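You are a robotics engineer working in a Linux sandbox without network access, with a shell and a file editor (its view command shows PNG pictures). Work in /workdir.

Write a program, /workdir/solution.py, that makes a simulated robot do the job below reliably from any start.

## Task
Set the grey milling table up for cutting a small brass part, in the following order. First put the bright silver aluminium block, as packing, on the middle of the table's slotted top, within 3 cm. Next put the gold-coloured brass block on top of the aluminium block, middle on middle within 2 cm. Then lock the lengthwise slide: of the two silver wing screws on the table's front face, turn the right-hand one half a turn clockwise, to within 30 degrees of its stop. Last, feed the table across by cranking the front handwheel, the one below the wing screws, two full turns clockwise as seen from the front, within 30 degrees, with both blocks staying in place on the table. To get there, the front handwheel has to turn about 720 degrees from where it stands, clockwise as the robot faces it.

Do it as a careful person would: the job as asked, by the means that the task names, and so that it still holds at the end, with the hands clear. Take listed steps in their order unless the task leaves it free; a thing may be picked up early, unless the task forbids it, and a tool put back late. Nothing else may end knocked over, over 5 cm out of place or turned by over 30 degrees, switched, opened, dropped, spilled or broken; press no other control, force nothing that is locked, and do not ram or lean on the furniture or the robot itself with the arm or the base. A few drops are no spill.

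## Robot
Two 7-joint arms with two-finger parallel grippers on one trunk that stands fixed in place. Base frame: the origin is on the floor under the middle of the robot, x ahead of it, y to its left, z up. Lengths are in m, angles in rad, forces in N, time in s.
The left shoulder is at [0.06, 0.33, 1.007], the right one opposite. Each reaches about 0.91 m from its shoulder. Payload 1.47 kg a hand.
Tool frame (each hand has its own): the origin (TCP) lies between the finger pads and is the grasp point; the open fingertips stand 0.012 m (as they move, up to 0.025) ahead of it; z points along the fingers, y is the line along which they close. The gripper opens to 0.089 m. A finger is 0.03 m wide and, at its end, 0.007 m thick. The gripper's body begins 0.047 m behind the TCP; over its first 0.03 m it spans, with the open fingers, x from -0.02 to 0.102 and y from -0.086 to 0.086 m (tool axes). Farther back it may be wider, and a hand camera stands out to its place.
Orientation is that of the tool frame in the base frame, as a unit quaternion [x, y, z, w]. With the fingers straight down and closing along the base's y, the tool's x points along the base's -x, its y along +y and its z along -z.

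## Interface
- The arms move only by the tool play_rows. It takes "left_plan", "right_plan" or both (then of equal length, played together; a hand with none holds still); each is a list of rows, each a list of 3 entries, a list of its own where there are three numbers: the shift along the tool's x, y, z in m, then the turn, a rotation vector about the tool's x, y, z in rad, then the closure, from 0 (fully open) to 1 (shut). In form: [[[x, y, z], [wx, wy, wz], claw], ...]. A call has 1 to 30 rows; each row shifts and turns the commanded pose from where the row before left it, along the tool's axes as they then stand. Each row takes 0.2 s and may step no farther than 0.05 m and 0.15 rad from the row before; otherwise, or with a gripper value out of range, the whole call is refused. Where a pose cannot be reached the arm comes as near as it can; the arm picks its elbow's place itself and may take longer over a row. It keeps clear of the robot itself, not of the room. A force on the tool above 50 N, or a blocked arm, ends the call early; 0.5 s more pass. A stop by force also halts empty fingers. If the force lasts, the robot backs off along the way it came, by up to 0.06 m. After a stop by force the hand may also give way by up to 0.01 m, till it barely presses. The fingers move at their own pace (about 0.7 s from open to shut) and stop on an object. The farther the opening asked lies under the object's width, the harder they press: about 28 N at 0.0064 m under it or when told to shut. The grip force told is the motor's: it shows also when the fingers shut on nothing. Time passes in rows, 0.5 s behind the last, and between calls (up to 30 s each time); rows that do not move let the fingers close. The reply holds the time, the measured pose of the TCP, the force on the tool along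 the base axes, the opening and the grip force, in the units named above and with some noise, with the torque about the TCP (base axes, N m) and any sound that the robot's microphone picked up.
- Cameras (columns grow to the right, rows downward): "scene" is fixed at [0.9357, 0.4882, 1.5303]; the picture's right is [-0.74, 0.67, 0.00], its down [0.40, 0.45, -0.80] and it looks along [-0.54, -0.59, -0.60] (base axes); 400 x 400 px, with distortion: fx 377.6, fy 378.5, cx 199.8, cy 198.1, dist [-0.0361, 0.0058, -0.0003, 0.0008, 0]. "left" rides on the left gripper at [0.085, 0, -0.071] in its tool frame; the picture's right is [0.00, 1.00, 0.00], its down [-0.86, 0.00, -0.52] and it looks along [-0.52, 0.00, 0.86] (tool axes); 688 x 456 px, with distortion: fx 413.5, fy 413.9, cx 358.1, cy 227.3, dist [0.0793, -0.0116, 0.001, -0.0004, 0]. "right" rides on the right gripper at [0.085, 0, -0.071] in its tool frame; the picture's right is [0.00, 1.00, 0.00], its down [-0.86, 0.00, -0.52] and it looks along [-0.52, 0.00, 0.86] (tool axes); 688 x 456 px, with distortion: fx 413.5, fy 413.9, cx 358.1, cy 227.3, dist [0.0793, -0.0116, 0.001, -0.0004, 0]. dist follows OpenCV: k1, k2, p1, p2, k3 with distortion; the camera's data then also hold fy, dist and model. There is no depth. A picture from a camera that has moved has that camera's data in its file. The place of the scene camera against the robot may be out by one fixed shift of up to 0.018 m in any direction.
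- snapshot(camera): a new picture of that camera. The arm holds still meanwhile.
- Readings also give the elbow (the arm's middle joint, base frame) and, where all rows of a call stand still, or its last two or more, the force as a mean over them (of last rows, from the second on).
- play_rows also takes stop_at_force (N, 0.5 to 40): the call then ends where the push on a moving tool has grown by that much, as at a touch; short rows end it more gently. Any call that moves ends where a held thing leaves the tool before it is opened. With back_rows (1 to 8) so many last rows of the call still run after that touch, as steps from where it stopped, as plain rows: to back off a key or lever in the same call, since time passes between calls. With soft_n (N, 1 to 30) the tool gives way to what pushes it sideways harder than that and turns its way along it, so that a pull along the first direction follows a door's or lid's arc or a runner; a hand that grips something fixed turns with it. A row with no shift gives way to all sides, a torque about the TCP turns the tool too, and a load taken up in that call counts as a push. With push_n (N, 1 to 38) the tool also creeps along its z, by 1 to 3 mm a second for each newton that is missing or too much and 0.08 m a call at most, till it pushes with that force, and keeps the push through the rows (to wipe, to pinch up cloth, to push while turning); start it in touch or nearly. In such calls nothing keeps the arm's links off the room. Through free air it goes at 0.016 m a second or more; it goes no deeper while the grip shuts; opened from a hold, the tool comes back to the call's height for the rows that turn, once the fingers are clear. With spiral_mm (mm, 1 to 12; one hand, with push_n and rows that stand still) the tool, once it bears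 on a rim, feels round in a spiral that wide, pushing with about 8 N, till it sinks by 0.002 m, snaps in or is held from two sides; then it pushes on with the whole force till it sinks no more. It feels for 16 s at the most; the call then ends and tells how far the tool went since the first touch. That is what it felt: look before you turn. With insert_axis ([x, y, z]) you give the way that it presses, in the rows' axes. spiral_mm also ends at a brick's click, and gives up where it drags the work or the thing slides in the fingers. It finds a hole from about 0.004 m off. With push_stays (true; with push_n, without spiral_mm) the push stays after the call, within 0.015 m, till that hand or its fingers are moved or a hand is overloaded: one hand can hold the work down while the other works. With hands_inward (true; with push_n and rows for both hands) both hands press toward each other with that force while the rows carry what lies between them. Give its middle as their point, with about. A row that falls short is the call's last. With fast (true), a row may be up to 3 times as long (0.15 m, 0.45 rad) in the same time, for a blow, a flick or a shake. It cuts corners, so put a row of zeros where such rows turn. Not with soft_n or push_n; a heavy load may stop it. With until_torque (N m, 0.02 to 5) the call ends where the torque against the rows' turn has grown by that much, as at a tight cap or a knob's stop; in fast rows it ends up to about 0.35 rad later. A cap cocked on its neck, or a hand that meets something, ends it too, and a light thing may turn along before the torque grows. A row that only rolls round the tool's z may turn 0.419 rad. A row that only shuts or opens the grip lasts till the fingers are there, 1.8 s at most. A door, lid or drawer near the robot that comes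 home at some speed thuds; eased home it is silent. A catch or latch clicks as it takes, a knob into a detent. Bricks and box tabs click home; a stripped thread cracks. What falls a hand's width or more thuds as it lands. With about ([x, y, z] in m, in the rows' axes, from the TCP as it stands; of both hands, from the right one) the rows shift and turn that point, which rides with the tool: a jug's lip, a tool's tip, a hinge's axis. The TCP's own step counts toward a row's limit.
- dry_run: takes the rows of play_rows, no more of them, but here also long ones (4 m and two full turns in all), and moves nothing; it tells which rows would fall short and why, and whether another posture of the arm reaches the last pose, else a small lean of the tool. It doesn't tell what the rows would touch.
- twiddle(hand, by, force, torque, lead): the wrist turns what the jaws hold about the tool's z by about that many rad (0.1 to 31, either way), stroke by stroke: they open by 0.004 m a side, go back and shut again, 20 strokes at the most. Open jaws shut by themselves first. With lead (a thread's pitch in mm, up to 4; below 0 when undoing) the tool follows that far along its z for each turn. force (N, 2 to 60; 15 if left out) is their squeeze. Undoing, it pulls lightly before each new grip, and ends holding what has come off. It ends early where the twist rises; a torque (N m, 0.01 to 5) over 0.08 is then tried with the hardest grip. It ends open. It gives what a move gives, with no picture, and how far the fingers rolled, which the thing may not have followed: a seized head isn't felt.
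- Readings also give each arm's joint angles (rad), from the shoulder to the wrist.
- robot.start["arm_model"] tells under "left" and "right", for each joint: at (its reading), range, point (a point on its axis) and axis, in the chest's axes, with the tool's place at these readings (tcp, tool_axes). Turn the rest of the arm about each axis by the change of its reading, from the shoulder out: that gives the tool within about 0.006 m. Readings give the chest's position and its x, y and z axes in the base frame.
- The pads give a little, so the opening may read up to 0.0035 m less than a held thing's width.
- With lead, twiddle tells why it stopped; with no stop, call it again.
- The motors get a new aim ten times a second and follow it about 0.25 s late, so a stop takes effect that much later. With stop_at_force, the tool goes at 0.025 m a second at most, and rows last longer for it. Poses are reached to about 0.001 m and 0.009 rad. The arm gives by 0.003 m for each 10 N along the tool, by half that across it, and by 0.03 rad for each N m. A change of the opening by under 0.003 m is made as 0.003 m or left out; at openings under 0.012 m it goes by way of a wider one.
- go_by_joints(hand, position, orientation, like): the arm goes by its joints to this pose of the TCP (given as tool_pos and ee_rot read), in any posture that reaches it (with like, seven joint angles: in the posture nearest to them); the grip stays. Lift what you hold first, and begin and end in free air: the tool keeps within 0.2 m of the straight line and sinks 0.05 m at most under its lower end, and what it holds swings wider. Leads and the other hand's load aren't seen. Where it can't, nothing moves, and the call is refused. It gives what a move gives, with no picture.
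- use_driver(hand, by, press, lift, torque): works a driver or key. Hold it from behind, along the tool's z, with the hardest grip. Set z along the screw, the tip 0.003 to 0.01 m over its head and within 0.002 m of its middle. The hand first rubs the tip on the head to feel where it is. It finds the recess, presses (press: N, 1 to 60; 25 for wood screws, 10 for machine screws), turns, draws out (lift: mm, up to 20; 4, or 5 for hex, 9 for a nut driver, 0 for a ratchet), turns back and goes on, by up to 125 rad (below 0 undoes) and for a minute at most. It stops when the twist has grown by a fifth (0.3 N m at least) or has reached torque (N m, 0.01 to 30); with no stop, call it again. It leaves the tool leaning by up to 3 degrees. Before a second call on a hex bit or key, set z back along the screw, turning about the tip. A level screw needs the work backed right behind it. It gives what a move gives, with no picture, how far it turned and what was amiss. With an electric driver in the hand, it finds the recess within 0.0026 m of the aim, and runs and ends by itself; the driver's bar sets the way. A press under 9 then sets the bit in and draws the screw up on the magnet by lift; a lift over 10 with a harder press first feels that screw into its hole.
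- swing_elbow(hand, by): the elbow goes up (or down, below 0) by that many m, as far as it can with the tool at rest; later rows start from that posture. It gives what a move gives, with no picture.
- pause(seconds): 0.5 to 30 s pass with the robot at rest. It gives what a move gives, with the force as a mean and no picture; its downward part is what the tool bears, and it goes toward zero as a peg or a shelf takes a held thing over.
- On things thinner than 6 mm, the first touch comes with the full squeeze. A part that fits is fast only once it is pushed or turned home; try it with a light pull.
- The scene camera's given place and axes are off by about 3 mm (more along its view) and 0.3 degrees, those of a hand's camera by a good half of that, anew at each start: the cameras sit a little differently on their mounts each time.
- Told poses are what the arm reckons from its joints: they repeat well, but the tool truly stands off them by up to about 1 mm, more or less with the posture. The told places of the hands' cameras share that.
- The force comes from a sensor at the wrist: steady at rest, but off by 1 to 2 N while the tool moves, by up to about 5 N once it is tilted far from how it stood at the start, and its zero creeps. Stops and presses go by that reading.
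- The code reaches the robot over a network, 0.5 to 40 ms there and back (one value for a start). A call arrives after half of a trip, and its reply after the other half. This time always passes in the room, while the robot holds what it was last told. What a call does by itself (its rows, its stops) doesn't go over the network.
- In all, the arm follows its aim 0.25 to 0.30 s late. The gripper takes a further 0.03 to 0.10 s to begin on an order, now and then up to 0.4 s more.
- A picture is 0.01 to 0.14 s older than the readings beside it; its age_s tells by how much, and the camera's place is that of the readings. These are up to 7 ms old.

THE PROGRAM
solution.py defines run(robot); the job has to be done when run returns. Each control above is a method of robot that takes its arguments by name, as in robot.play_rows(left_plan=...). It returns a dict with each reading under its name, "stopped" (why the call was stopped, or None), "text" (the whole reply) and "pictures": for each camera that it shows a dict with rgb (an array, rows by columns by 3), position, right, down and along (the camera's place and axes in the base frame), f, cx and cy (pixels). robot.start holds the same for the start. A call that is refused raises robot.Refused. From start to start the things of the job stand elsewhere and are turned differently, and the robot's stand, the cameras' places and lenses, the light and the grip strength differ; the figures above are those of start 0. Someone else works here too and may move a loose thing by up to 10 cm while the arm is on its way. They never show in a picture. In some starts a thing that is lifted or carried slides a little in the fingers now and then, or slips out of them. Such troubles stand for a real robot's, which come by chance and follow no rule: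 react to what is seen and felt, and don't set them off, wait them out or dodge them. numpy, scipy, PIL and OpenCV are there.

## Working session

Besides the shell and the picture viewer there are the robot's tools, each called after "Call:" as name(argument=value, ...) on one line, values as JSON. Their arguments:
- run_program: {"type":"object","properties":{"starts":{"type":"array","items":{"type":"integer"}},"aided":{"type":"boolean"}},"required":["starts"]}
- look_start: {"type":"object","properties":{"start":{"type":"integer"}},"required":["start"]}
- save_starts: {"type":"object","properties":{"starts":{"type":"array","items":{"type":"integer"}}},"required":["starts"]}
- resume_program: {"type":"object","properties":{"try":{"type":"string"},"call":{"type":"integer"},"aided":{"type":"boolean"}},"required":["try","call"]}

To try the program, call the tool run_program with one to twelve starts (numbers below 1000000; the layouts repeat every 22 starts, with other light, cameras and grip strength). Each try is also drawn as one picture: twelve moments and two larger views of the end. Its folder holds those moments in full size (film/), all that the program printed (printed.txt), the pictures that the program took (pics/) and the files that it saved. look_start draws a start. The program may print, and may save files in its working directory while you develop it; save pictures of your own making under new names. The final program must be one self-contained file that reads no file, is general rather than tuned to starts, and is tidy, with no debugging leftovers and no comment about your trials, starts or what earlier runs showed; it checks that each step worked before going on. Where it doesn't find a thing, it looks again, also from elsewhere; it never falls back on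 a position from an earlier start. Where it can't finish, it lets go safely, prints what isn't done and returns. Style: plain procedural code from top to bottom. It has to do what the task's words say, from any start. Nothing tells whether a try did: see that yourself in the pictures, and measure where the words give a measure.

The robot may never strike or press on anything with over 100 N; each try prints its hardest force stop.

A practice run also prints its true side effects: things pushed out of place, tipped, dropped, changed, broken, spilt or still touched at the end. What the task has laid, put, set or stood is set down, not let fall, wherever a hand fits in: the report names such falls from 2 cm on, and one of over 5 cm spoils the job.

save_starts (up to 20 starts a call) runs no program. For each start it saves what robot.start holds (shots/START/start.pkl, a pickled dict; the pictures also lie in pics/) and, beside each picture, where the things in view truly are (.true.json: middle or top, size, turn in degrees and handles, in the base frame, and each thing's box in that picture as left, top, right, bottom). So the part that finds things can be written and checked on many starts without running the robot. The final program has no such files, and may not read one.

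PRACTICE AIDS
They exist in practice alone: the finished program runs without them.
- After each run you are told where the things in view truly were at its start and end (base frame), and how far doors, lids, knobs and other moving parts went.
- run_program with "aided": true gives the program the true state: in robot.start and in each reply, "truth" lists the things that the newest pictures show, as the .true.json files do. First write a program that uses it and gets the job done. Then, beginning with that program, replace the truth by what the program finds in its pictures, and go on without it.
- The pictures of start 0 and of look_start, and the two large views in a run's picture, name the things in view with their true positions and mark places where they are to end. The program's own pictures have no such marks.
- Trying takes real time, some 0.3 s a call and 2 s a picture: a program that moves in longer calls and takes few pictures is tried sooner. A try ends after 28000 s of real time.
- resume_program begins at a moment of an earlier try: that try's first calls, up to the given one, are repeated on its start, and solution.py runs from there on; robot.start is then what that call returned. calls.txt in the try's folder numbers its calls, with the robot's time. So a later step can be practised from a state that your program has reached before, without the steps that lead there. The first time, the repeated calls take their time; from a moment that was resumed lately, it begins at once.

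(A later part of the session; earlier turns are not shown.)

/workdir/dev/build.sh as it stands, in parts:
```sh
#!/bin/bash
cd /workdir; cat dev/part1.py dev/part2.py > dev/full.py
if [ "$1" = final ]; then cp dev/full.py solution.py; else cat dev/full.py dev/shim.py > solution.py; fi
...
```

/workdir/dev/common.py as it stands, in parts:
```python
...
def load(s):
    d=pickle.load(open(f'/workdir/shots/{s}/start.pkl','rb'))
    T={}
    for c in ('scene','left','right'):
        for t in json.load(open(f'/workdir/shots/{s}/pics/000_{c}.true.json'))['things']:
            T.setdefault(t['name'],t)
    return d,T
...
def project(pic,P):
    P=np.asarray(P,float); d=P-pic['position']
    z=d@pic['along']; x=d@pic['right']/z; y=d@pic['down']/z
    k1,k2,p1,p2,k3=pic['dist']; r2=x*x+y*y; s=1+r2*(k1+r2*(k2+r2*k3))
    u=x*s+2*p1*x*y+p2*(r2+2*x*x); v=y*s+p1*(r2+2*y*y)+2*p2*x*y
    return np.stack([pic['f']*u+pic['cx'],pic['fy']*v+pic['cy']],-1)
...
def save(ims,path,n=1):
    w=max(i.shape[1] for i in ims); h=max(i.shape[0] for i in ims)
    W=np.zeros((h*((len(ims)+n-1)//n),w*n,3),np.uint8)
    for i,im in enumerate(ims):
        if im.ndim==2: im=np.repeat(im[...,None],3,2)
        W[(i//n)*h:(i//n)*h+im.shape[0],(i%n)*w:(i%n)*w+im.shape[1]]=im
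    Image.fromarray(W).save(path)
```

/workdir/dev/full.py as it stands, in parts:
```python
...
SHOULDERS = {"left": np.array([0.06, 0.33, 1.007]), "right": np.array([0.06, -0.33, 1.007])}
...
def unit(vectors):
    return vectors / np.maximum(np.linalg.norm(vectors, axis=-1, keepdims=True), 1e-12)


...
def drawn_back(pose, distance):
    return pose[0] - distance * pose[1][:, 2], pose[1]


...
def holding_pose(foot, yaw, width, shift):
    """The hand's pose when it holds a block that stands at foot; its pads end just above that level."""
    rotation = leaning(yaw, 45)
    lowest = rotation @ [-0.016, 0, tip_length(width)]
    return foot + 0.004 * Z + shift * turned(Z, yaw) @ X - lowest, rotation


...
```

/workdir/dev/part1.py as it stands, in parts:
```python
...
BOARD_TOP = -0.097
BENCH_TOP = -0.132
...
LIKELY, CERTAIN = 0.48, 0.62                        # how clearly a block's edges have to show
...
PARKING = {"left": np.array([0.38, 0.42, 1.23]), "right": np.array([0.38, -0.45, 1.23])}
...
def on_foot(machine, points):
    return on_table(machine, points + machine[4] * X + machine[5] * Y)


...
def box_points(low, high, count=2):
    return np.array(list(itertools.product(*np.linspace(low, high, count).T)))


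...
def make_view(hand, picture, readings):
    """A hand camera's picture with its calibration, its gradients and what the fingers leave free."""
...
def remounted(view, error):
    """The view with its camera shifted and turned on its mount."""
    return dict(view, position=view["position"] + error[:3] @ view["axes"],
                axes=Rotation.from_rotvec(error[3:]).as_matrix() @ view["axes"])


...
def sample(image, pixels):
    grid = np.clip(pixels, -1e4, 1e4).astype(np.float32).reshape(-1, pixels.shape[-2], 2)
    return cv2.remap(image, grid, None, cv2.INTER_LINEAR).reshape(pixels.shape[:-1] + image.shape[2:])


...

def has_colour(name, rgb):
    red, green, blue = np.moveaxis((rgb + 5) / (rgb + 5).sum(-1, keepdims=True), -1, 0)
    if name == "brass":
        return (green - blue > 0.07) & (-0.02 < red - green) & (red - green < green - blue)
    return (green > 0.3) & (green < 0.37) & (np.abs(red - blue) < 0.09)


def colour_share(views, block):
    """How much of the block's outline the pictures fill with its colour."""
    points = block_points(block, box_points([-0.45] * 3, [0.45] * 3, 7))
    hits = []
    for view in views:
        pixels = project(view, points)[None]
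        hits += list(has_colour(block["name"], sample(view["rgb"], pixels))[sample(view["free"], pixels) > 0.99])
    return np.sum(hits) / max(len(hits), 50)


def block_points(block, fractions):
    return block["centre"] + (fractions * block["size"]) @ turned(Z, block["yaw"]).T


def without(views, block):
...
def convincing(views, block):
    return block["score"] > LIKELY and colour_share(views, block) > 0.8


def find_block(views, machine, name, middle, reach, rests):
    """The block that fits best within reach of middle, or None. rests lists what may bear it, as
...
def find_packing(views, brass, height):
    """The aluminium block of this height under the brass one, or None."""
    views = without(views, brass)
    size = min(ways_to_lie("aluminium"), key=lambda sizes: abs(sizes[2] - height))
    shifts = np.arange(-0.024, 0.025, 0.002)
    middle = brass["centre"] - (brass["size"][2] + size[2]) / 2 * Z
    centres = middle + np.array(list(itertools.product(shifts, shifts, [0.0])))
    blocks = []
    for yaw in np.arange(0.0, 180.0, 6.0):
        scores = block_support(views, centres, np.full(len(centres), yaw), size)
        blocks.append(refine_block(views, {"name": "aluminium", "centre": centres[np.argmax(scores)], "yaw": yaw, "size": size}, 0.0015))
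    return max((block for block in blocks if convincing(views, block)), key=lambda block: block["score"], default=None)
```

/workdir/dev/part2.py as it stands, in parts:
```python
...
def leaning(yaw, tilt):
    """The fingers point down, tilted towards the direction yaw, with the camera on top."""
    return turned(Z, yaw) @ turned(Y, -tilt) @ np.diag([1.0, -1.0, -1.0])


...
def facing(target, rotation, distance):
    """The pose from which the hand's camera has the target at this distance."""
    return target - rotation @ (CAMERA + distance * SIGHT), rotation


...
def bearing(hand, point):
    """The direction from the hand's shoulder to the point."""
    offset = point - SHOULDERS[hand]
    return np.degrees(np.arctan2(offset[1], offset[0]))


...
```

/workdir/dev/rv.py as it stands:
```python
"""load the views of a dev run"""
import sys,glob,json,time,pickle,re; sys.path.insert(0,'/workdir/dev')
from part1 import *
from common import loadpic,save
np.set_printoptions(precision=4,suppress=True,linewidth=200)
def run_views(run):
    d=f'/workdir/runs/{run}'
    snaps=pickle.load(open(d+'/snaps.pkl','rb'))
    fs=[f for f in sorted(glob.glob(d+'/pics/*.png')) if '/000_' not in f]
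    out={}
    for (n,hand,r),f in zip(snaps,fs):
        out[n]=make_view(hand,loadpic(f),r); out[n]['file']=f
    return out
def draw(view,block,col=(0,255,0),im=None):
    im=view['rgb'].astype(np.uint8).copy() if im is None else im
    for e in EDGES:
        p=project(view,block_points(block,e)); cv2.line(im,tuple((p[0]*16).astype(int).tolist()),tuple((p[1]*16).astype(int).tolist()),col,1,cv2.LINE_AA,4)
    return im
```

View /workdir/runs/014_start17/film.png

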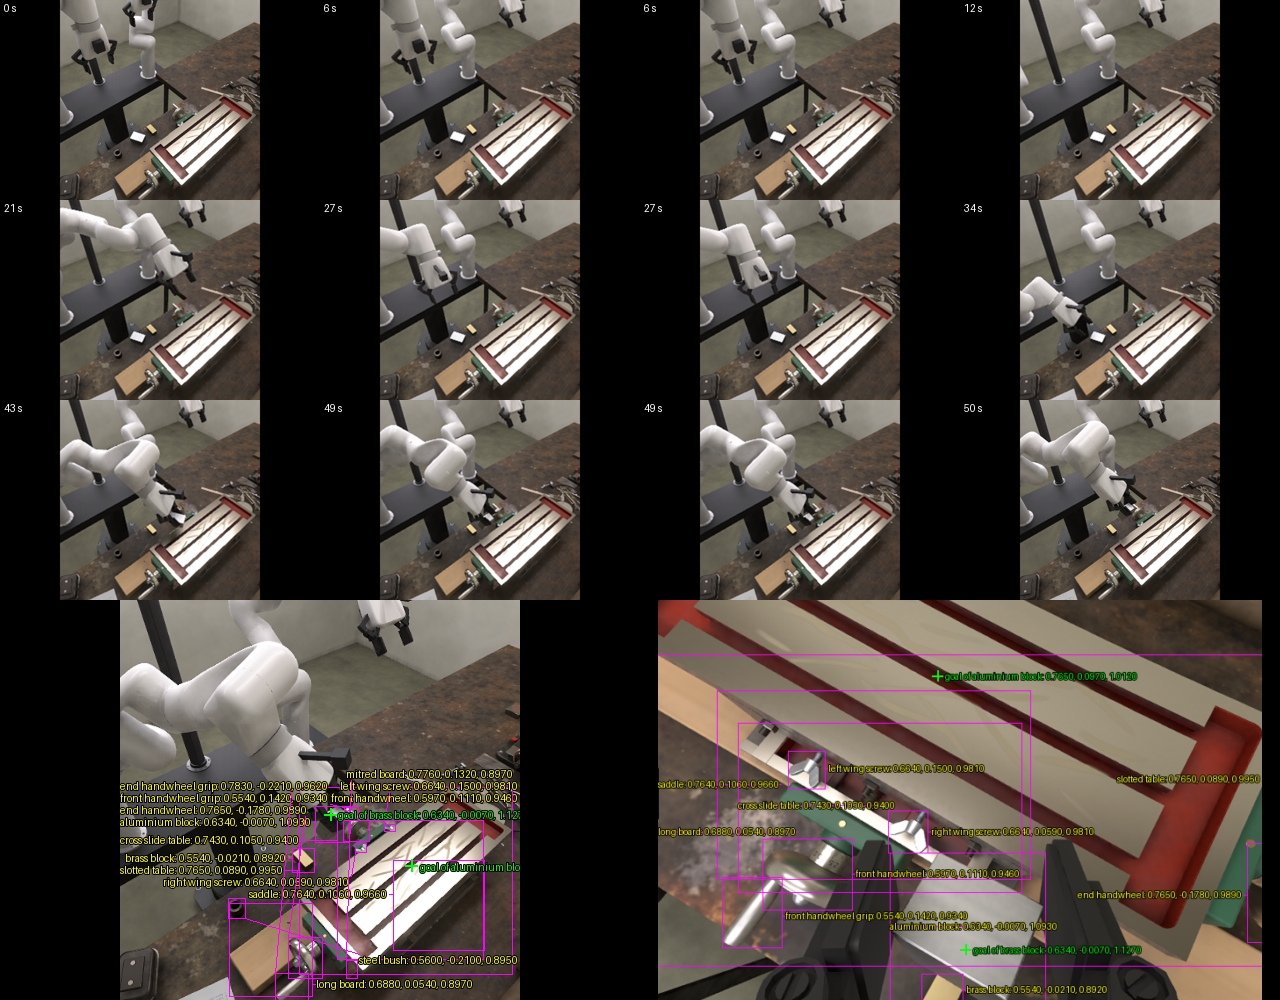

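```bash
cd /workdir; python - <<'E'
import pickle
d=pickle.load(open('shots/0/start.pkl','rb'))
m=d['arm_model']
print(m.keys()); 
for h in ('right','left'):
    print(h,m[h] if h=='right' else '')
print([k for k in d])
E
grep -h "^17 " runs/014_start17/log.txt | cut -c150-900
cd dev; python - <<'E'
from rv import *
V=run_views('014_start5')
save([V[k]['rgb'].astype(np.uint8) for k in (27,29,31,33)],'/workdir/view/m1.png',2)
E
```

```text
dict_keys(['left', 'right'])
right {'at': [1.14843, -0.38258, -0.43337, 1.73032, -0.16022, 1.75947, -2.42897], 'range': [[-3.05433, 3.05433], [-2.02458, 2.05949], [-3.05433, 3.05433], [-0.05236, 3.15905], [-3.05433, 3.05433], [-1.65806, 3.10669], [-3.05433, 3.05433]], 'point': [[0.06, -0.33, 0.0], [0.06, -0.33, 0.0], [0.0152, -0.4298, 0.2718], [0.0534, -0.3985, 0.2896], [0.3052, -0.1972, 0.4289], [0.3052, -0.1972, 0.4289], [0.3627, -0.1475, 0.3318]], 'axis': [[0.0, 0.0, 1.0], [-0.9121, 0.4099, 0.0], [-0.153, -0.3405, 0.9277], [-0.6681, 0.7273, 0.1568], [0.7432, 0.6424, 0.1871], [-0.6539, 0.7566, 0.0], [-0.0004, -0.0004, -1.0]], 'slides': [False, False, False, False, False, False, False], 'tcp': [0.3626, -0.1476, 0.182], 'tool_axes': [[-1.0, -0.0001, 0.0004], [-0.0001, 1.0, -0.0004], [-0.0004, -0.0004, -1.0]]}
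left 
['stopped', 'text', 't', 'left_tool_pos', 'left_ee_rot', 'left_contact_force', 'left_ft_torque', 'left_gripper_width', 'left_grip_force', 'left_joint angles', 'left_elbow', 'right_tool_pos', 'right_ee_rot', 'right_contact_force', 'right_ft_torque', 'right_gripper_width', 'right_grip_force', 'right_joint angles', 'right_elbow', 'chest position', 'chest axes', 'pictures', 'arm_model']
, approached as far as the arm can: row 15 (row 15: the arm is stretched; short by 0.024 m and 0.0 rad)']
```

View /workdir/view/m1.png

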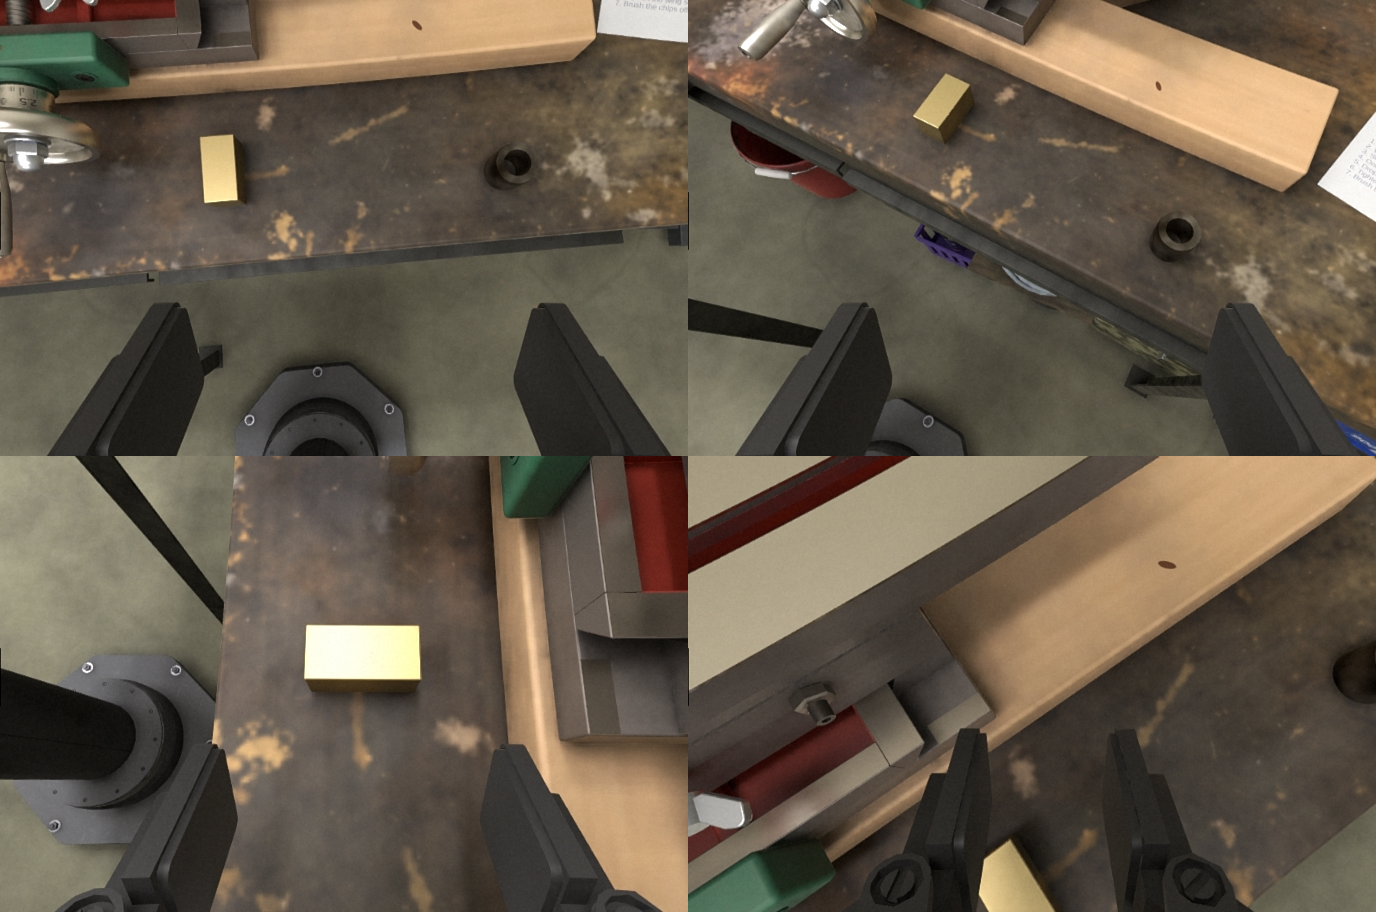

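```bash
cd /workdir/dev; cat > kin.py <<'E'
import sys,pickle; sys.path.insert(0,'/workdir/dev')
from full import *
np.set_printoptions(precision=2,suppress=True,linewidth=200)
D=pickle.load(open('/workdir/shots/0/start.pkl','rb'))
def fk(hand,q):
    m=D['arm_model'][hand]; R=np.eye(3); t=np.zeros(3); pts=[]
    for a,p,ax,qi in zip(m['at'],m['point'],m['axis'],q):
        pts.append(R@np.array(p)+t+[0,0,1.007])
        r=Rotation.from_rotvec(unit(np.array(ax))*(qi-a)).as_matrix(); p=np.array(p)
        t=t+R@(p-r@p); R=R@r
    return R@np.array(m['tcp'])+t+[0,0,1.007],R@np.array(m['tool_axes']).T,pts
def ik(hand,pose,q0,w=0.003,fix=None):
    lo,hi=np.array(D['arm_model'][hand]['range']).T
    def f(q):
        p,R,pts=fk(hand,q); e=[*(p-pose[0])*3,*Rotation.from_matrix(R.T@pose[1]).as_rotvec(),*(w*(q-q0))]
        if fix: e.append(fix(q,pts))
        return e
    r=least_squares(f,np.clip(q0,lo+1e-3,hi-1e-3),bounds=(lo,hi)); return r.x,np.linalg.norm(r.fun[:6])
def swivel(hand,pts):
    s=SHOULDERS[hand]; u=unit(pts[4]-s); e=pts[3]-s; up=unit(Z-u*u[2]); out=np.cross(u,up)
    return np.degrees(np.arctan2(e@out,e@up))
if __name__=='__main__':
  for name,pose in (('place far',holding_pose(np.array([.765,.097,1.045]),31,.04,0)),('place near',holding_pose(np.array([.715,-.003,1.045]),27,.04,0)),
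     ('pick17',holding_pose(np.array([.551,-.098,.88]),30,.04,0)),('hover17',drawn_back(holding_pose(np.array([.551,-.098,.88]),30,.04,0),.075)),('pick1',holding_pose(np.array([.512,-.165,.88]),22,.04,0)),('pick4',holding_pose(np.array([.51,-.2,.88]),0,.04,0)),('pickb',holding_pose(np.array([.554,-.02,.88]),0,.025,0)),('pickb90',holding_pose(np.array([.577,-.04,.88]),90,.025,0))):
    print(name)
    for sw in (0,30,60,90):
        out=[]
        for q0 in ([-.3,.7,1.2,1.8,-1.2,.8,.6],[0.3,0,0,2,0,.8,0],[-1.5,1,1.7,2.6,-1.9,.7,1.2],[-2,-.2,2.2,2.4,-1.1,-.4,1.]):
            q,e=ik('right',pose,np.array(q0),0.001,lambda q,pts:(swivel('right',pts)-sw)*0.01)
            s=round(swivel('right',fk('right',q)[2]))
            if e<1e-3 and abs(s-sw)<3 and all(abs(q[5]-o[5])>0.05 for o in out): out.append(q)
        print('  ',sw,*out)
E
python kin.py; python - <<'E'
import sys; sys.path.insert(0,'/workdir/dev')
from kin import *
import re,glob
for f in ('014_start17','014_start4','014_start7','014_start9','014_start2'):
    out=[]
    for l in open(f'/workdir/runs/{f}/log.txt'):
        m=re.match(r'(\d+) t\S+ r .* q (\[.*?\])',l)
        if m:
            q=np.array(eval(m[2])); out.append(f"{m[1]}:{swivel('right',fk('right',q)[2]):.0f}/{q[5]}")
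    print(f,*out)
E
```

```text
place far
   0 [ 0.55  0.76 -0.    1.   -0.    0.6   0.01]
   30 [ 0.2   0.86  0.68  0.96 -0.72  0.7   0.31]
   60 [ 0.04  1.06  1.23  0.92 -1.28  0.91  0.44]
   90 [ 0.01  1.29  1.71  0.91 -1.75  1.14  0.45]
place near
   0 [ 0.46  0.36 -0.    1.62  0.02  0.38 -0.02]
   30 [-0.33  0.58  1.01  1.56 -0.88  0.55  0.52]
   60 [-0.49  0.94  1.49  1.51 -1.4   0.87  0.69]
   90 [-0.46  1.31  1.84  1.51 -1.79  1.22  0.68]
pick17
   0 [ 0.28  0.1  -0.    2.51 -0.63 -0.29  0.44]
   30 [-1.06  0.52  1.38  2.32 -1.87  0.22  1.36] [-0.73  0.51  1.47  2.36  1.25 -0.52 -1.46]
   60 [-1.13  1.03  1.59  2.37 -1.92  0.67  1.12]
   90 [-1.11  1.54  1.7   2.42 -2.05  1.1   0.92]
hover17
   0 [ 0.19 -0.09  0.    2.29 -2.2  -0.29  1.98] [ 0.58 -0.23  0.    2.61  0.98 -0.05 -0.94]
   30 [-1.64  0.53  1.93  2.53 -1.49  0.22  1.01]
   60 [-1.41  1.02  1.86  2.54 -1.7   0.7   0.99]
   90 [-1.26  1.52  1.89  2.56 -1.86  1.17  0.89]
pick1
   0 [ 0.26 -0.1   0.    2.76 -0.27 -0.32  0.17]
   30 [-1.54  0.51  1.73  2.53 -1.94  0.26  1.48] [ 2.04 -0.52 -1.36  2.6   1.19 -0.62 -1.29]
   60 [-1.45  1.03  1.72  2.59 -1.94  0.72  1.21]
   90 [-1.37  1.55  1.75  2.64 -2.05  1.16  1.  ]
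pick4
   0 [ 0.2  -0.16  0.    2.56 -1.78  0.14  1.92]
   30 [-1.64  0.54  1.95  2.6  -1.82  0.61  1.73]
   60 [-1.42  1.04  1.84  2.64 -1.93  1.08  1.57]
   90 [-1.29  1.55  1.83  2.68 -2.1   1.52  1.39]
pickb
   0 [ 0.63  0.18 -0.    2.17 -1.34  0.44  1.79]
   30 [-0.52  0.53  1.31  2.16 -1.66  0.88  1.83]
   60 [-0.61  1.01  1.59  2.19 -1.9   1.32  1.75]
   90 [-0.56  1.5   1.76  2.22 -2.19  1.72  1.57]
pickb90
   0 [ 0.28  0.35 -0.    1.9   1.01  0.93 -1.95] [ 0.16  0.87 -0.    1.16 -2.27 -1.14  1.34]
   30 [-0.62  0.6   1.06  1.96  0.4   0.64 -1.59]
   60 [-0.85  1.06  1.39  1.96 -0.46  0.66 -1.  ]
   90 [-0.86  1.53  1.64  1.9  -1.05  0.96 -0.67]
014_start17 2:25/1.1 3:-42/0.6 5:-31/0.7 7:-3/0.2 9:13/1.0 11:56/0.6 13:22/0.1 15:-9/-0.4 16:-9/-0.4 17:-64/-1.2 18:-56/-1.0 19:-56/-1.0 20:-54/-1.0 21:-121/-1.3
014_start4 2:25/1.1 3:-46/0.6 5:-35/0.7 7:-1/0.2 9:-43/0.9 11:12/0.7 13:-30/0.1 15:-16/-0.2 16:-16/-0.2 17:-20/0.5 18:-20/0.4 19:-18/0.4 20:-18/0.4 21:-18/0.5 22:-28/0.6 24:-1/0.2 26:-43/0.9 28:15/0.7 30:-42/0.2 32:-29/-0.1 33:-29/-0.1 34:-6/0.4 36:22/0.5 37:21/0.5 38:21/0.5 39:21/0.5 40:20/0.6 41:-0/0.8 43:2/0.2 45:29/1.1 95:-21/0.7 97:-1/0.2 99:11/1.1
014_start7 2:29/1.1 3:-46/0.6 5:-40/0.7 7:-0/0.2 9:10/1.0 11:61/0.8 13:10/0.8 15:-0/0.6 16:-0/0.6 17:-15/0.5 18:-15/0.5 19:-15/0.4 20:-15/0.4 21:-16/0.5 22:-19/0.7 24:-0/0.2 26:6/1.0 28:61/0.8 30:4/0.6 32:-4/0.4 33:-7/0.4 34:-9/0.4 36:-22/0.6 37:-18/0.5 38:-18/0.5 39:-18/0.5 40:-19/0.6 41:-26/0.7 43:-0/0.2 45:73/1.2 96:-8/0.7 98:-2/0.2 100:73/1.2
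014_start9 2:29/1.1 3:-46/0.6 5:-35/0.7 7:-3/0.2 9:-59/0.9 11:-22/0.7 13:-26/0.1 15:-11/-0.3 16:-11/-0.3 17:-24/0.5 18:-24/0.5 19:-24/0.5 20:-24/0.5 21:-23/0.5 22:-35/0.7 24:-4/0.2 26:-59/1.0 28:-22/0.7 30:-52/0.3 32:-40/0.1 33:-40/0.1 34:-13/0.4 36:-30/0.6 37:-30/0.6 38:-30/0.6 39:-30/0.6 40:-28/0.7 41:-49/0.7 43:-5/0.2 45:-11/1.2 93:-58/0.8 95:-6/0.3 97:-16/1.3
014_start2 2:34/1.1 3:-42/0.6 5:-26/0.7 7:-5/0.2 9:6/1.0 11:61/0.8 13:19/0.4 15:4/0.2 16:4/0.2 17:-21/0.5 18:-18/0.5 19:-18/0.5 20:-18/0.5 21:-18/0.5 22:-27/0.7 24:-5/0.2 26:6/1.0 28:61/0.8 30:7/0.8 32:-4/0.5 33:-4/0.5 34:-5/0.4 36:-24/0.6 37:-24/0.6 38:-21/0.5 39:-21/0.5 40:-21/0.6 41:-33/0.7 43:-5/0.2 45:73/1.2 94:-8/0.7 96:-2/0.2 98:73/1.2
```

```bash
cd /workdir/dev; cat > t6.py <<'E'
from kin import *
like=np.array([-1.0,0.9,1.5,2.2,-1.6,0.8,1.0])
def show(name,hand,pose,like):
    q,e=ik(hand,pose,like,0.003); _,_,pts=fk(hand,q); print(f'{name:22s}',q,f'err {e:.3f} sw {swivel(hand,pts):.0f} elbow',pts[3],'tcp',pose[0])
for M in (np.array([.715,-.003,1.012,0,0,0]),np.array([.765,.097,1.012,0,0,0])):
    yaw=bearing('right',M[:3])
    for dy,t,d in ((-25,48,.3),(12,62,.27),(25,50,.27),(20,48,.25)):
        pose=facing(M[:3],leaning(yaw+dy,t),d)
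        q,e=ik('right',pose,np.array([0.3,0,0,2,0,.8,0]),0.001,lambda q,pts:(swivel('right',pts))*0.01); print(dy,t,q,round(e,3),pose[0])
    for p,y in (([-.2,-.2,-.132],0),([-.2,-.2,-.132],-30),([-.2,-.2,-.132],30),([-.2,-.2,-.132],70),([-.2,-.1,-.132],0),([-.2,-.1,-.132],30),([-.2,-.1,-.132],90),([-.2,-.33,-.132],0),([0,0,0],30),([0,-.1,0],-20),([0,-.1,0],70)):
        show(f'{p[:2]} {y}','right',drawn_back(holding_pose(M[:3]+p,y,.04,0),.075),like)
show('park','right',(PARKING['right'],leaning(0,40)),like)
show('park','left',(PARKING['left'],leaning(0,40)),np.array([0.1,-1.0,-0.2,2.3,-0.1,1.1,-0.1]))
import re
for f in ('013_start1','014_start4','014_start7','014_start9','014_start2'):
    out=[]
    for l in open(f'/workdir/runs/{f}/log.txt'):
        m=re.match(r'(\d+) t\S+ l .* q (\[.*?\])',l)
        if m:
            q=np.array(eval(m[2])); out.append(f"{swivel('left',fk('left',q)[2]):.0f}/{q[5]}")
    print(f,*out)
E
python t6.py
```

```text
-25 48 [ 0.64  0.    0.04  1.77 -0.7   0.78  1.01] 0.0 [ 0.58 -0.01  1.17]
12 62 [ 0.46 -0.13  0.    2.16  1.37  0.2  -1.47] 0.0 [ 0.6  -0.09  1.11]
25 50 [ 0.27  0.02 -0.    1.84  0.8   0.68 -1.12] 0.0 [ 0.64 -0.1   1.14]
20 48 [ 0.34  0.03 -0.    1.87  0.69  0.57 -0.94] 0.0 [ 0.64 -0.08  1.13]
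[-0.2, -0.2] 0         [-1.59  1.11  2.14  2.74 -1.69  1.16  1.48] err 0.000 sw 60 elbow [ 0.1  -0.58  1.16] tcp [ 0.46 -0.2   0.97]
[-0.2, -0.2] -30       [-1.22  0.67  2.08  2.47 -1.41  1.42  2.04] err 0.000 sw 38 elbow [ 0.16 -0.47  1.25] tcp [ 0.46 -0.17  0.97]
[-0.2, -0.2] 30        [-1.84  1.31  1.93  2.74 -1.56  0.77  0.6 ] err 0.000 sw 75 elbow [ 0.03 -0.61  1.1 ] tcp [ 0.46 -0.23  0.97]
[-0.2, -0.2] 70        [-1.62  1.68  1.86  2.38 -1.09  1.14 -0.49] err 0.000 sw 101 elbow [ 0.1  -0.62  0.99] tcp [ 0.49 -0.26  0.97]
[-0.2, -0.1] 0         [-1.21  0.84  2.07  2.56 -1.63  1.18  1.72] err 0.000 sw 47 elbow [ 0.17 -0.5   1.22] tcp [ 0.46 -0.1   0.97]
[-0.2, -0.1] 30        [-1.5   1.12  1.94  2.65 -1.7   0.78  1.  ] err 0.000 sw 64 elbow [ 0.13 -0.58  1.15] tcp [ 0.46 -0.13  0.97]
[-0.2, -0.1] 90        [-1.23  1.66  1.85  2.14 -1.02  1.23 -0.67] err 0.000 sw 102 elbow [ 0.21 -0.59  0.99] tcp [ 0.51 -0.16  0.97]
[-0.2, -0.33] 0        [-2.08  1.34  2.07  2.84 -1.68  0.99  1.02] err 0.000 sw 74 elbow [-0.04 -0.6   1.1 ] tcp [ 0.46 -0.33  0.97]
[0, 0] 30              [-0.72  0.93  1.66  1.71 -1.37  0.89  0.67] err 0.000 sw 62 elbow [ 0.27 -0.44  1.19] tcp [ 0.66 -0.03  1.1 ]
[0, -0.1] -20          [-0.46  0.64  1.45  1.59 -1.43  1.36  1.49] err 0.000 sw 43 elbow [ 0.24 -0.36  1.24] tcp [ 0.66 -0.08  1.1 ]
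[0, -0.1] 70           [-0.79  1.36  1.92  1.41 -1.02  1.26 -0.51] err 0.000 sw 97 elbow [ 0.29 -0.5   1.09] tcp [ 0.69 -0.16  1.1 ]
-25 48 [ 0.73  0.33 -0.    1.36 -0.63  0.82  0.91] 0.0 [0.63 0.08 1.17]
12 62 [ 0.53  0.17 -0.    1.84  1.25  0.21 -1.35] 0.0 [ 0.66 -0.    1.11]
25 50 [ 0.37  0.34 -0.    1.45  0.72  0.72 -1.01] 0.0 [ 0.7  -0.01  1.14]
20 48 [ 0.43  0.35 -0.    1.47  0.6   0.63 -0.83] 0.0 [0.7  0.01 1.13]
[-0.2, -0.2] 0         [-1.14  0.77  1.91  2.43 -1.66  1.08  1.67] err 0.000 sw 46 elbow [ 0.18 -0.48  1.23] tcp [ 0.51 -0.1   0.97]
[-0.2, -0.2] -30       [-0.57  0.44  1.52  2.11 -1.31  1.33  2.04] err 0.000 sw 27 elbow [ 0.2  -0.35  1.27] tcp [ 0.51 -0.07  0.97]
[-0.2, -0.2] 30        [-1.39  1.04  1.82  2.5  -1.7   0.7   0.96] err 0.000 sw 61 elbow [ 0.15 -0.56  1.17] tcp [ 0.51 -0.13  0.97]
[-0.2, -0.2] 70        [-1.29  1.53  1.78  2.24 -1.19  0.95 -0.31] err 0.000 sw 92 elbow [ 0.19 -0.6   1.03] tcp [ 0.54 -0.16  0.97]
[-0.2, -0.1] 0         [-0.68  0.58  1.64  2.2  -1.56  1.07  1.77] err 0.000 sw 36 elbow [ 0.22 -0.39  1.25] tcp [ 0.51 -0.    0.97]
[-0.2, -0.1] 30        [-1.02  0.89  1.74  2.34 -1.74  0.74  1.2 ] err 0.000 sw 54 elbow [ 0.22 -0.49  1.2 ] tcp [ 0.51 -0.03  0.97]
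[-0.2, -0.1] 90        [-0.89  1.57  1.79  1.91 -1.07  1.11 -0.6 ] err 0.000 sw 97 elbow [ 0.28 -0.53  1.02] tcp [ 0.56 -0.06  0.97]
[-0.2, -0.33] 0        [-1.61  1.06  2.01  2.63 -1.75  1.03  1.38] err 0.000 sw 60 elbow [ 0.1  -0.58  1.17] tcp [ 0.51 -0.23  0.97]
[0, 0] 30              [-0.23  1.02  1.49  1.26 -1.45  0.99  0.62] err 0.000 sw 67 elbow [ 0.32 -0.34  1.16] tcp [0.71 0.07 1.1 ]
[0, -0.1] -20          [ 0.11  0.93  1.29  1.01 -1.66  1.55  1.37] err 0.000 sw 58 elbow [ 0.3  -0.25  1.17] tcp [0.71 0.02 1.1 ]
[0, -0.1] 70           [-0.4   1.3   1.82  1.02 -1.06  1.24 -0.54] err 0.000 sw 95 elbow [ 0.34 -0.39  1.1 ] tcp [ 0.74 -0.06  1.1 ]
park                   [-1.89  1.42  2.72  2.15 -1.05  1.75  0.55] err 0.000 sw 120 elbow [-0.01 -0.61  1.1 ] tcp [ 0.38 -0.45  1.23]
park                   [ 0.08 -0.96 -0.25  2.27 -0.13  1.11 -0.12] err 0.000 sw -36 elbow [-0.15  0.36  1.22] tcp [0.38 0.42 1.23]
013_start1 -25/1.1 4/0.9 -17/1.5 8/0.8 0/0.3 0/0.3 -6/0.3 -6/0.3 -11/1.3 -11/1.3 -11/1.3 -10/1.5 6/0.9 -2/0.4 -2/0.4 -2/0.4 -3/0.4 -3/0.4 -10/1.7 -10/1.6 -10/1.6 -13/1.7 -9/1.4 2/0.9 0/0.9 22/0.6 6/0.4 6/0.4 4/0.4 4/0.4 4/0.5 0/0.5 2/0.4 4/0.5 0/0.5 4/0.4 4/0.4 5/0.4 3/0.9 22/0.6 -89/1.4
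014_start4 -13/1.1 15/1.0 47/1.0 70/-0.0 24/0.2 21/0.1 21/0.1 39/0.8 39/0.8 35/0.9 38/1.1 66/0.0 29/0.1 28/0.1 28/0.1 43/1.1 39/1.0 39/1.0 39/1.1 31/1.1 18/0.7 12/0.8 49/0.3 21/0.3 21/0.3 21/0.3 11/0.4 11/0.4 11/0.5 -11/0.8 5/0.4 11/0.5 -11/0.7 5/0.4 5/0.4 18/0.4 12/0.8 45/0.3 -73/1.2
014_start7 -45/1.1 5/0.9 -8/1.4 9/0.7 0/0.3 0/0.2 -2/0.2 -2/0.2 -7/1.1 -7/1.1 -5/1.2 -6/1.3 7/0.8 0/0.3 0/0.3 -1/0.3 -1/0.3 -5/1.6 -5/1.5 -5/1.5 -7/1.6 -2/1.3 4/0.8 -4/0.9 20/0.5 3/0.3 3/0.3 1/0.3 1/0.3 2/0.4 1/0.4 1/0.3 2/0.4 1/0.4 1/0.3 1/0.3 3/0.4 -4/0.9 24/0.5 -89/1.3
014_start9 -25/1.1 5/0.9 -19/1.6 9/0.8 0/0.3 -7/0.3 -7/0.3 -13/1.3 -13/1.3 -13/1.4 -12/1.5 7/0.8 -2/0.4 -5/0.5 -5/0.5 -15/1.7 -13/1.6 -13/1.6 -13/1.7 -9/1.5 6/0.8 3/0.9 25/0.6 6/0.4 5/0.4 4/0.4 5/0.4 0/0.5 4/0.4 5/0.4 0/0.5 4/0.3 4/0.4 8/0.4 3/0.9 25/0.6 -89/1.3
014_start2 -45/1.1 3/0.9 -6/1.3 7/0.7 0/0.2 -1/0.2 -1/0.2 -5/1.1 -5/1.1 -4/1.2 -4/1.3 4/0.8 0/0.3 0/0.3 0/0.3 -3/1.5 -2/1.4 -2/1.4 -4/1.5 -1/1.3 2/0.8 -7/0.9 17/0.6 0/0.3 0/0.3 0/0.3 0/0.3 0/0.4 1/0.4 0/0.3 0/0.4 1/0.4 0/0.3 0/0.3 0/0.4 -4/0.9 17/0.6 -89/1.4
```

```bash
cd /workdir/dev; cat > t7.py <<'E'
from rv import *
from common import load
rows={'brass':[],'al':[],'board':[],'table':[],'bench':[]}
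for s in range(40):
    try: d,T=load(s)
    except Exception as e: continue
    M=np.array([*T['slotted table top'].get('top',T['slotted table top'].get('centre')),0,0,0])
    for h in ('left','right'):
        v=make_view(h,d['pictures'][h],d)
        g=box_points([-1,-1,0],[1,1,0],5)
        P={'board':M[:3]+[-0.105,-0.24,BOARD_TOP]+g*[0.008,0.08,0],'table':M[:3]+[-0.025,0,0]+g*[0.012,0.12,0],'bench':M[:3]+[-0.15,-0.25,BENCH_TOP]+g*[0.01,0.1,0]}
        for k,n,hh in (('brass','brass block',.0125),('al','aluminium block',.015)):
            if n in T: P[k]=np.array(T[n]['centre'])+[0,0,hh]+g*0.007
        for k,p in P.items():
            uv=project(v,p)[None]; ok=sample(v['free'],uv)>0.99
            if ok.sum()>100:
                c=np.median(sample(v['rgb'],uv)[ok],0); r,gr,b=(c+5)/(c+5).sum(); rows[k].append((r-gr,gr-b,(r-gr)/(gr-b+1e-9),r-b,gr,c[1]))
for k,r in rows.items():
    r=np.array(r); print(k,len(r)); 
    if len(r): print(np.percentile(r,[0,10,50,90,100],axis=0).round(3))
E
python t7.py
```

```text
brass 79
[[  0.026   0.104   0.237   0.134   0.349 116.678]
 [  0.038   0.11    0.331   0.15    0.352 125.505]
 [  0.051   0.117   0.432   0.168   0.355 152.242]
 [  0.063   0.124   0.519   0.186   0.358 184.126]
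 [  0.077   0.132   0.592   0.207   0.362 214.914]]
al 78
[[ -0.011   0.    -17.047  -0.007   0.332 118.647]
 [ -0.002   0.009  -0.213   0.007   0.334 132.126]
 [  0.007   0.016   0.469   0.022   0.336 168.399]
 [  0.019   0.025   0.941   0.043   0.338 207.026]
 [  0.03    0.032   1.412   0.062   0.34  254.   ]]
board 45
[[  0.021   0.064   0.288   0.096   0.329 132.438]
 [  0.057   0.069   0.783   0.13    0.332 154.251]
 [  0.071   0.076   0.951   0.147   0.335 172.189]
 [  0.084   0.082   1.039   0.168   0.338 199.278]
 [  0.094   0.087   1.168   0.174   0.351 238.793]]
table 6
[[  0.014   0.041   0.31    0.056   0.339 148.055]
 [  0.014   0.043   0.326   0.057   0.34  155.348]
 [  0.02    0.046   0.428   0.069   0.342 166.219]
 [  0.032   0.055   0.611   0.085   0.344 174.414]
 [  0.034   0.059   0.642   0.093   0.344 178.702]]
bench 52
[[ 0.029  0.044  0.599  0.077  0.326 45.598]
 [ 0.039  0.048  0.732  0.09   0.331 58.706]
 [ 0.053  0.056  0.894  0.107  0.335 67.524]
 [ 0.067  0.069  1.132  0.128  0.339 79.276]
 [ 0.074  0.072  1.405  0.144  0.341 98.878]]
```

```bash
cd /workdir; python - <<'E'
s=open('dev/part1.py').read()
a=s.index('def has_colour'); b=s.index('def block_points')
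s=s[:a]+'''def has_colour(name, rgb):
    """Whether pixels can belong to the block. A highlight is so bright that it loses its colour."""
    red, green, blue = np.moveaxis((rgb + 5) / (rgb + 5).sum(-1, keepdims=True), -1, 0)
    if name == "brass":
        fits = (green - blue > 0.085) & (-0.02 < red - green) & (red - green < 0.75 * (green - blue))
    else:
        fits = (np.abs(green - blue) < 0.045) & (np.abs(red - green) < 0.045) & (rgb[..., 1] > 60)
    return fits | (rgb[..., 1] > 232)


def colour_share(views, block):
    """How much of the block's top the pictures show in its colour."""
    points = block_points(block, box_points([-0.44, -0.44, 0.5], [0.44, 0.44, 0.5], 7))
    hits = []
    for view in views:
        pixels = project(view, points)[None]
        hits += list(has_colour(block["name"], sample(view["rgb"], pixels))[sample(view["free"], pixels) > 0.99])
    return np.sum(hits) / max(len(hits), 0.7 * len(points))


'''+s[b:]
s=s.replace('''    return max((block for block in blocks if convincing(views, block)), key=lambda block: block["score"], default=None)''','''    best = max(blocks, key=lambda block: block["score"])
    return best if best["score"] > LIKELY else None''')
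open('dev/part1.py','w').write(s)
E
cat > dev/t8.py <<'E'
from rv import *
import part1
def truths(run):
    out={}
    for l in open(f'/workdir/runs/{run}/log.txt'):
        m=re.match(r'(\d+) snap \w+ (\{.*\})',l)
        if m: out[int(m[1])]=eval(m[2])
    return out
def fits(run):
    L=[l for l in open(f'/workdir/runs/{run}/log.txt') if 'fit_machine' in l]
    a,b=re.findall(r'\[.*?\]',L[1]); return np.array(eval(a)),np.array(eval(b))
if __name__=='__main__':
  part1.LIKELY=0.25
  for run in sys.argv[1:]:
    V=run_views(run); T=truths(run); M,e=fits(run); ks=[k for k in V if V[k]['hand']=='right'][:13]
    pairs=[(a,b) for a,b in zip(ks,ks[1:]) if b==a+2 and (a,b) not in((4,6),(8,10),(12,14))]
    for a,b in pairs:
        vs=[remounted(V[k],e) for k in (a,b)]
        top=vs[0]['position'][0]>M[0]-0.19 and vs[1]['position'][0]>M[0]-0.19
        bench=vs[0]['position'][0]<M[0]-0.25 and vs[1]['position'][2]>1.15 and vs[0]['position'][2]>1.15
        if not(top or bench): continue
        o=f'{run} {a} {"T" if top else "B"}'
        br=None
        for name in ('brass','aluminium'):
            rests=([(0,0.03)]*(name=='brass')+[(0,0)]) if top else [(BENCH_TOP,0),(BOARD_TOP,0)]
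            bl=find_block(vs,M,name,M[:3] if top else on_foot(M,[-.19,-.19,0]),0.21,rests)
            t=np.array(T[a]['brass ' if name=='brass' else 'alumin'])
            o+=f' | {name[:2]} '+('-' if not bl else f"{'ok ' if np.linalg.norm(bl['centre']-t)<.006 else 'FALSE '}{bl['score']:.2f} {colour_share(vs,bl):.2f}")
        print(o,flush=True)
E
cd dev; (python t8.py 014_start2 014_start4 014_start5 > /tmp/a.txt &  python t8.py 014_start7 014_start9 013_start1 > /tmp/b.txt; wait); cat /tmp/a.txt /tmp/b.txt; grep -h "refine\|packing" ../runs/014*/log.txt | grep -v "e\[[-0-9.]\{4,\}[0-9]," | awk '{print $2,$3,$(NF-9),$(NF-8),$(NF-7),$(NF-6),$(NF-5),$(NF-4),$(NF)}' | head -0
```

```text
014_start2 6 T | br FALSE 0.52 1.00 | al -
014_start2 10 B | br ok 0.75 0.92 | al ok 0.85 1.00
014_start2 23 T | br FALSE 0.53 0.97 | al ok 0.79 1.00
014_start2 27 B | br ok 0.75 0.90 | al FALSE 0.36 0.90
014_start4 6 T | br - | al -
014_start4 10 B | br ok 0.74 0.99 | al ok 0.77 1.00
014_start4 23 T | br - | al ok 0.79 1.00
014_start4 27 B | br ok 0.74 0.98 | al -
014_start5 6 T | br - | al -
014_start5 10 B | br ok 0.74 1.00 | al ok 0.80 1.00
014_start5 23 T | br - | al ok 0.79 1.00
014_start5 27 B | br ok 0.74 1.00 | al FALSE 0.41 0.93
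014_start5 31 T | br - | al -
014_start7 6 T | br FALSE 0.54 1.00 | al -
014_start7 10 B | br ok 0.72 0.98 | al ok 0.80 1.00
014_start7 23 T | br FALSE 0.50 1.00 | al ok 0.79 1.00
014_start7 27 B | br ok 0.71 0.98 | al -
014_start9 6 T | br FALSE 0.48 0.85 | al -
014_start9 10 B | br ok 0.71 0.97 | al ok 0.80 1.00
014_start9 23 T | br - | al ok 0.79 1.00
014_start9 27 B | br ok 0.71 0.99 | al FALSE 0.44 0.86
013_start1 6 T | br FALSE 0.47 0.95 | al -
013_start1 10 B | br ok 0.73 0.91 | al ok 0.82 1.00
013_start1 23 T | br FALSE 0.48 0.94 | al ok 0.78 1.00
013_start1 27 B | br ok 0.73 0.94 | al FALSE 0.39 0.82
```

```bash
cd /workdir/dev; cat > t9.py <<'E'
from t8 import *
part1.LIKELY=0.25
ims=[]
for run,a in (('014_start2',6),('014_start7',23)):
    V=run_views(run); M,e=fits(run); vs=[remounted(V[k],e) for k in (a,a+2)]
    bl=find_block(vs,M,'brass',M[:3],0.21,[(0,0.03),(0,0)]); print(bl)
    ims+=[draw(v,bl) for v in vs]
save(ims,'/workdir/view/m1.png',2)
E
python t9.py
```

```text
{'name': 'brass', 'centre': array([0.7351, 0.2801, 1.0651]), 'yaw': np.float64(130.5), 'size': array([0.025, 0.025, 0.05 ]), 'score': np.float64(0.5216355365593538)}
{'name': 'brass', 'centre': array([0.737 , 0.2746, 1.065 ]), 'yaw': np.float64(30.068000000000005), 'size': array([0.025, 0.025, 0.05 ]), 'score': np.float64(0.49727080189273043)}
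```

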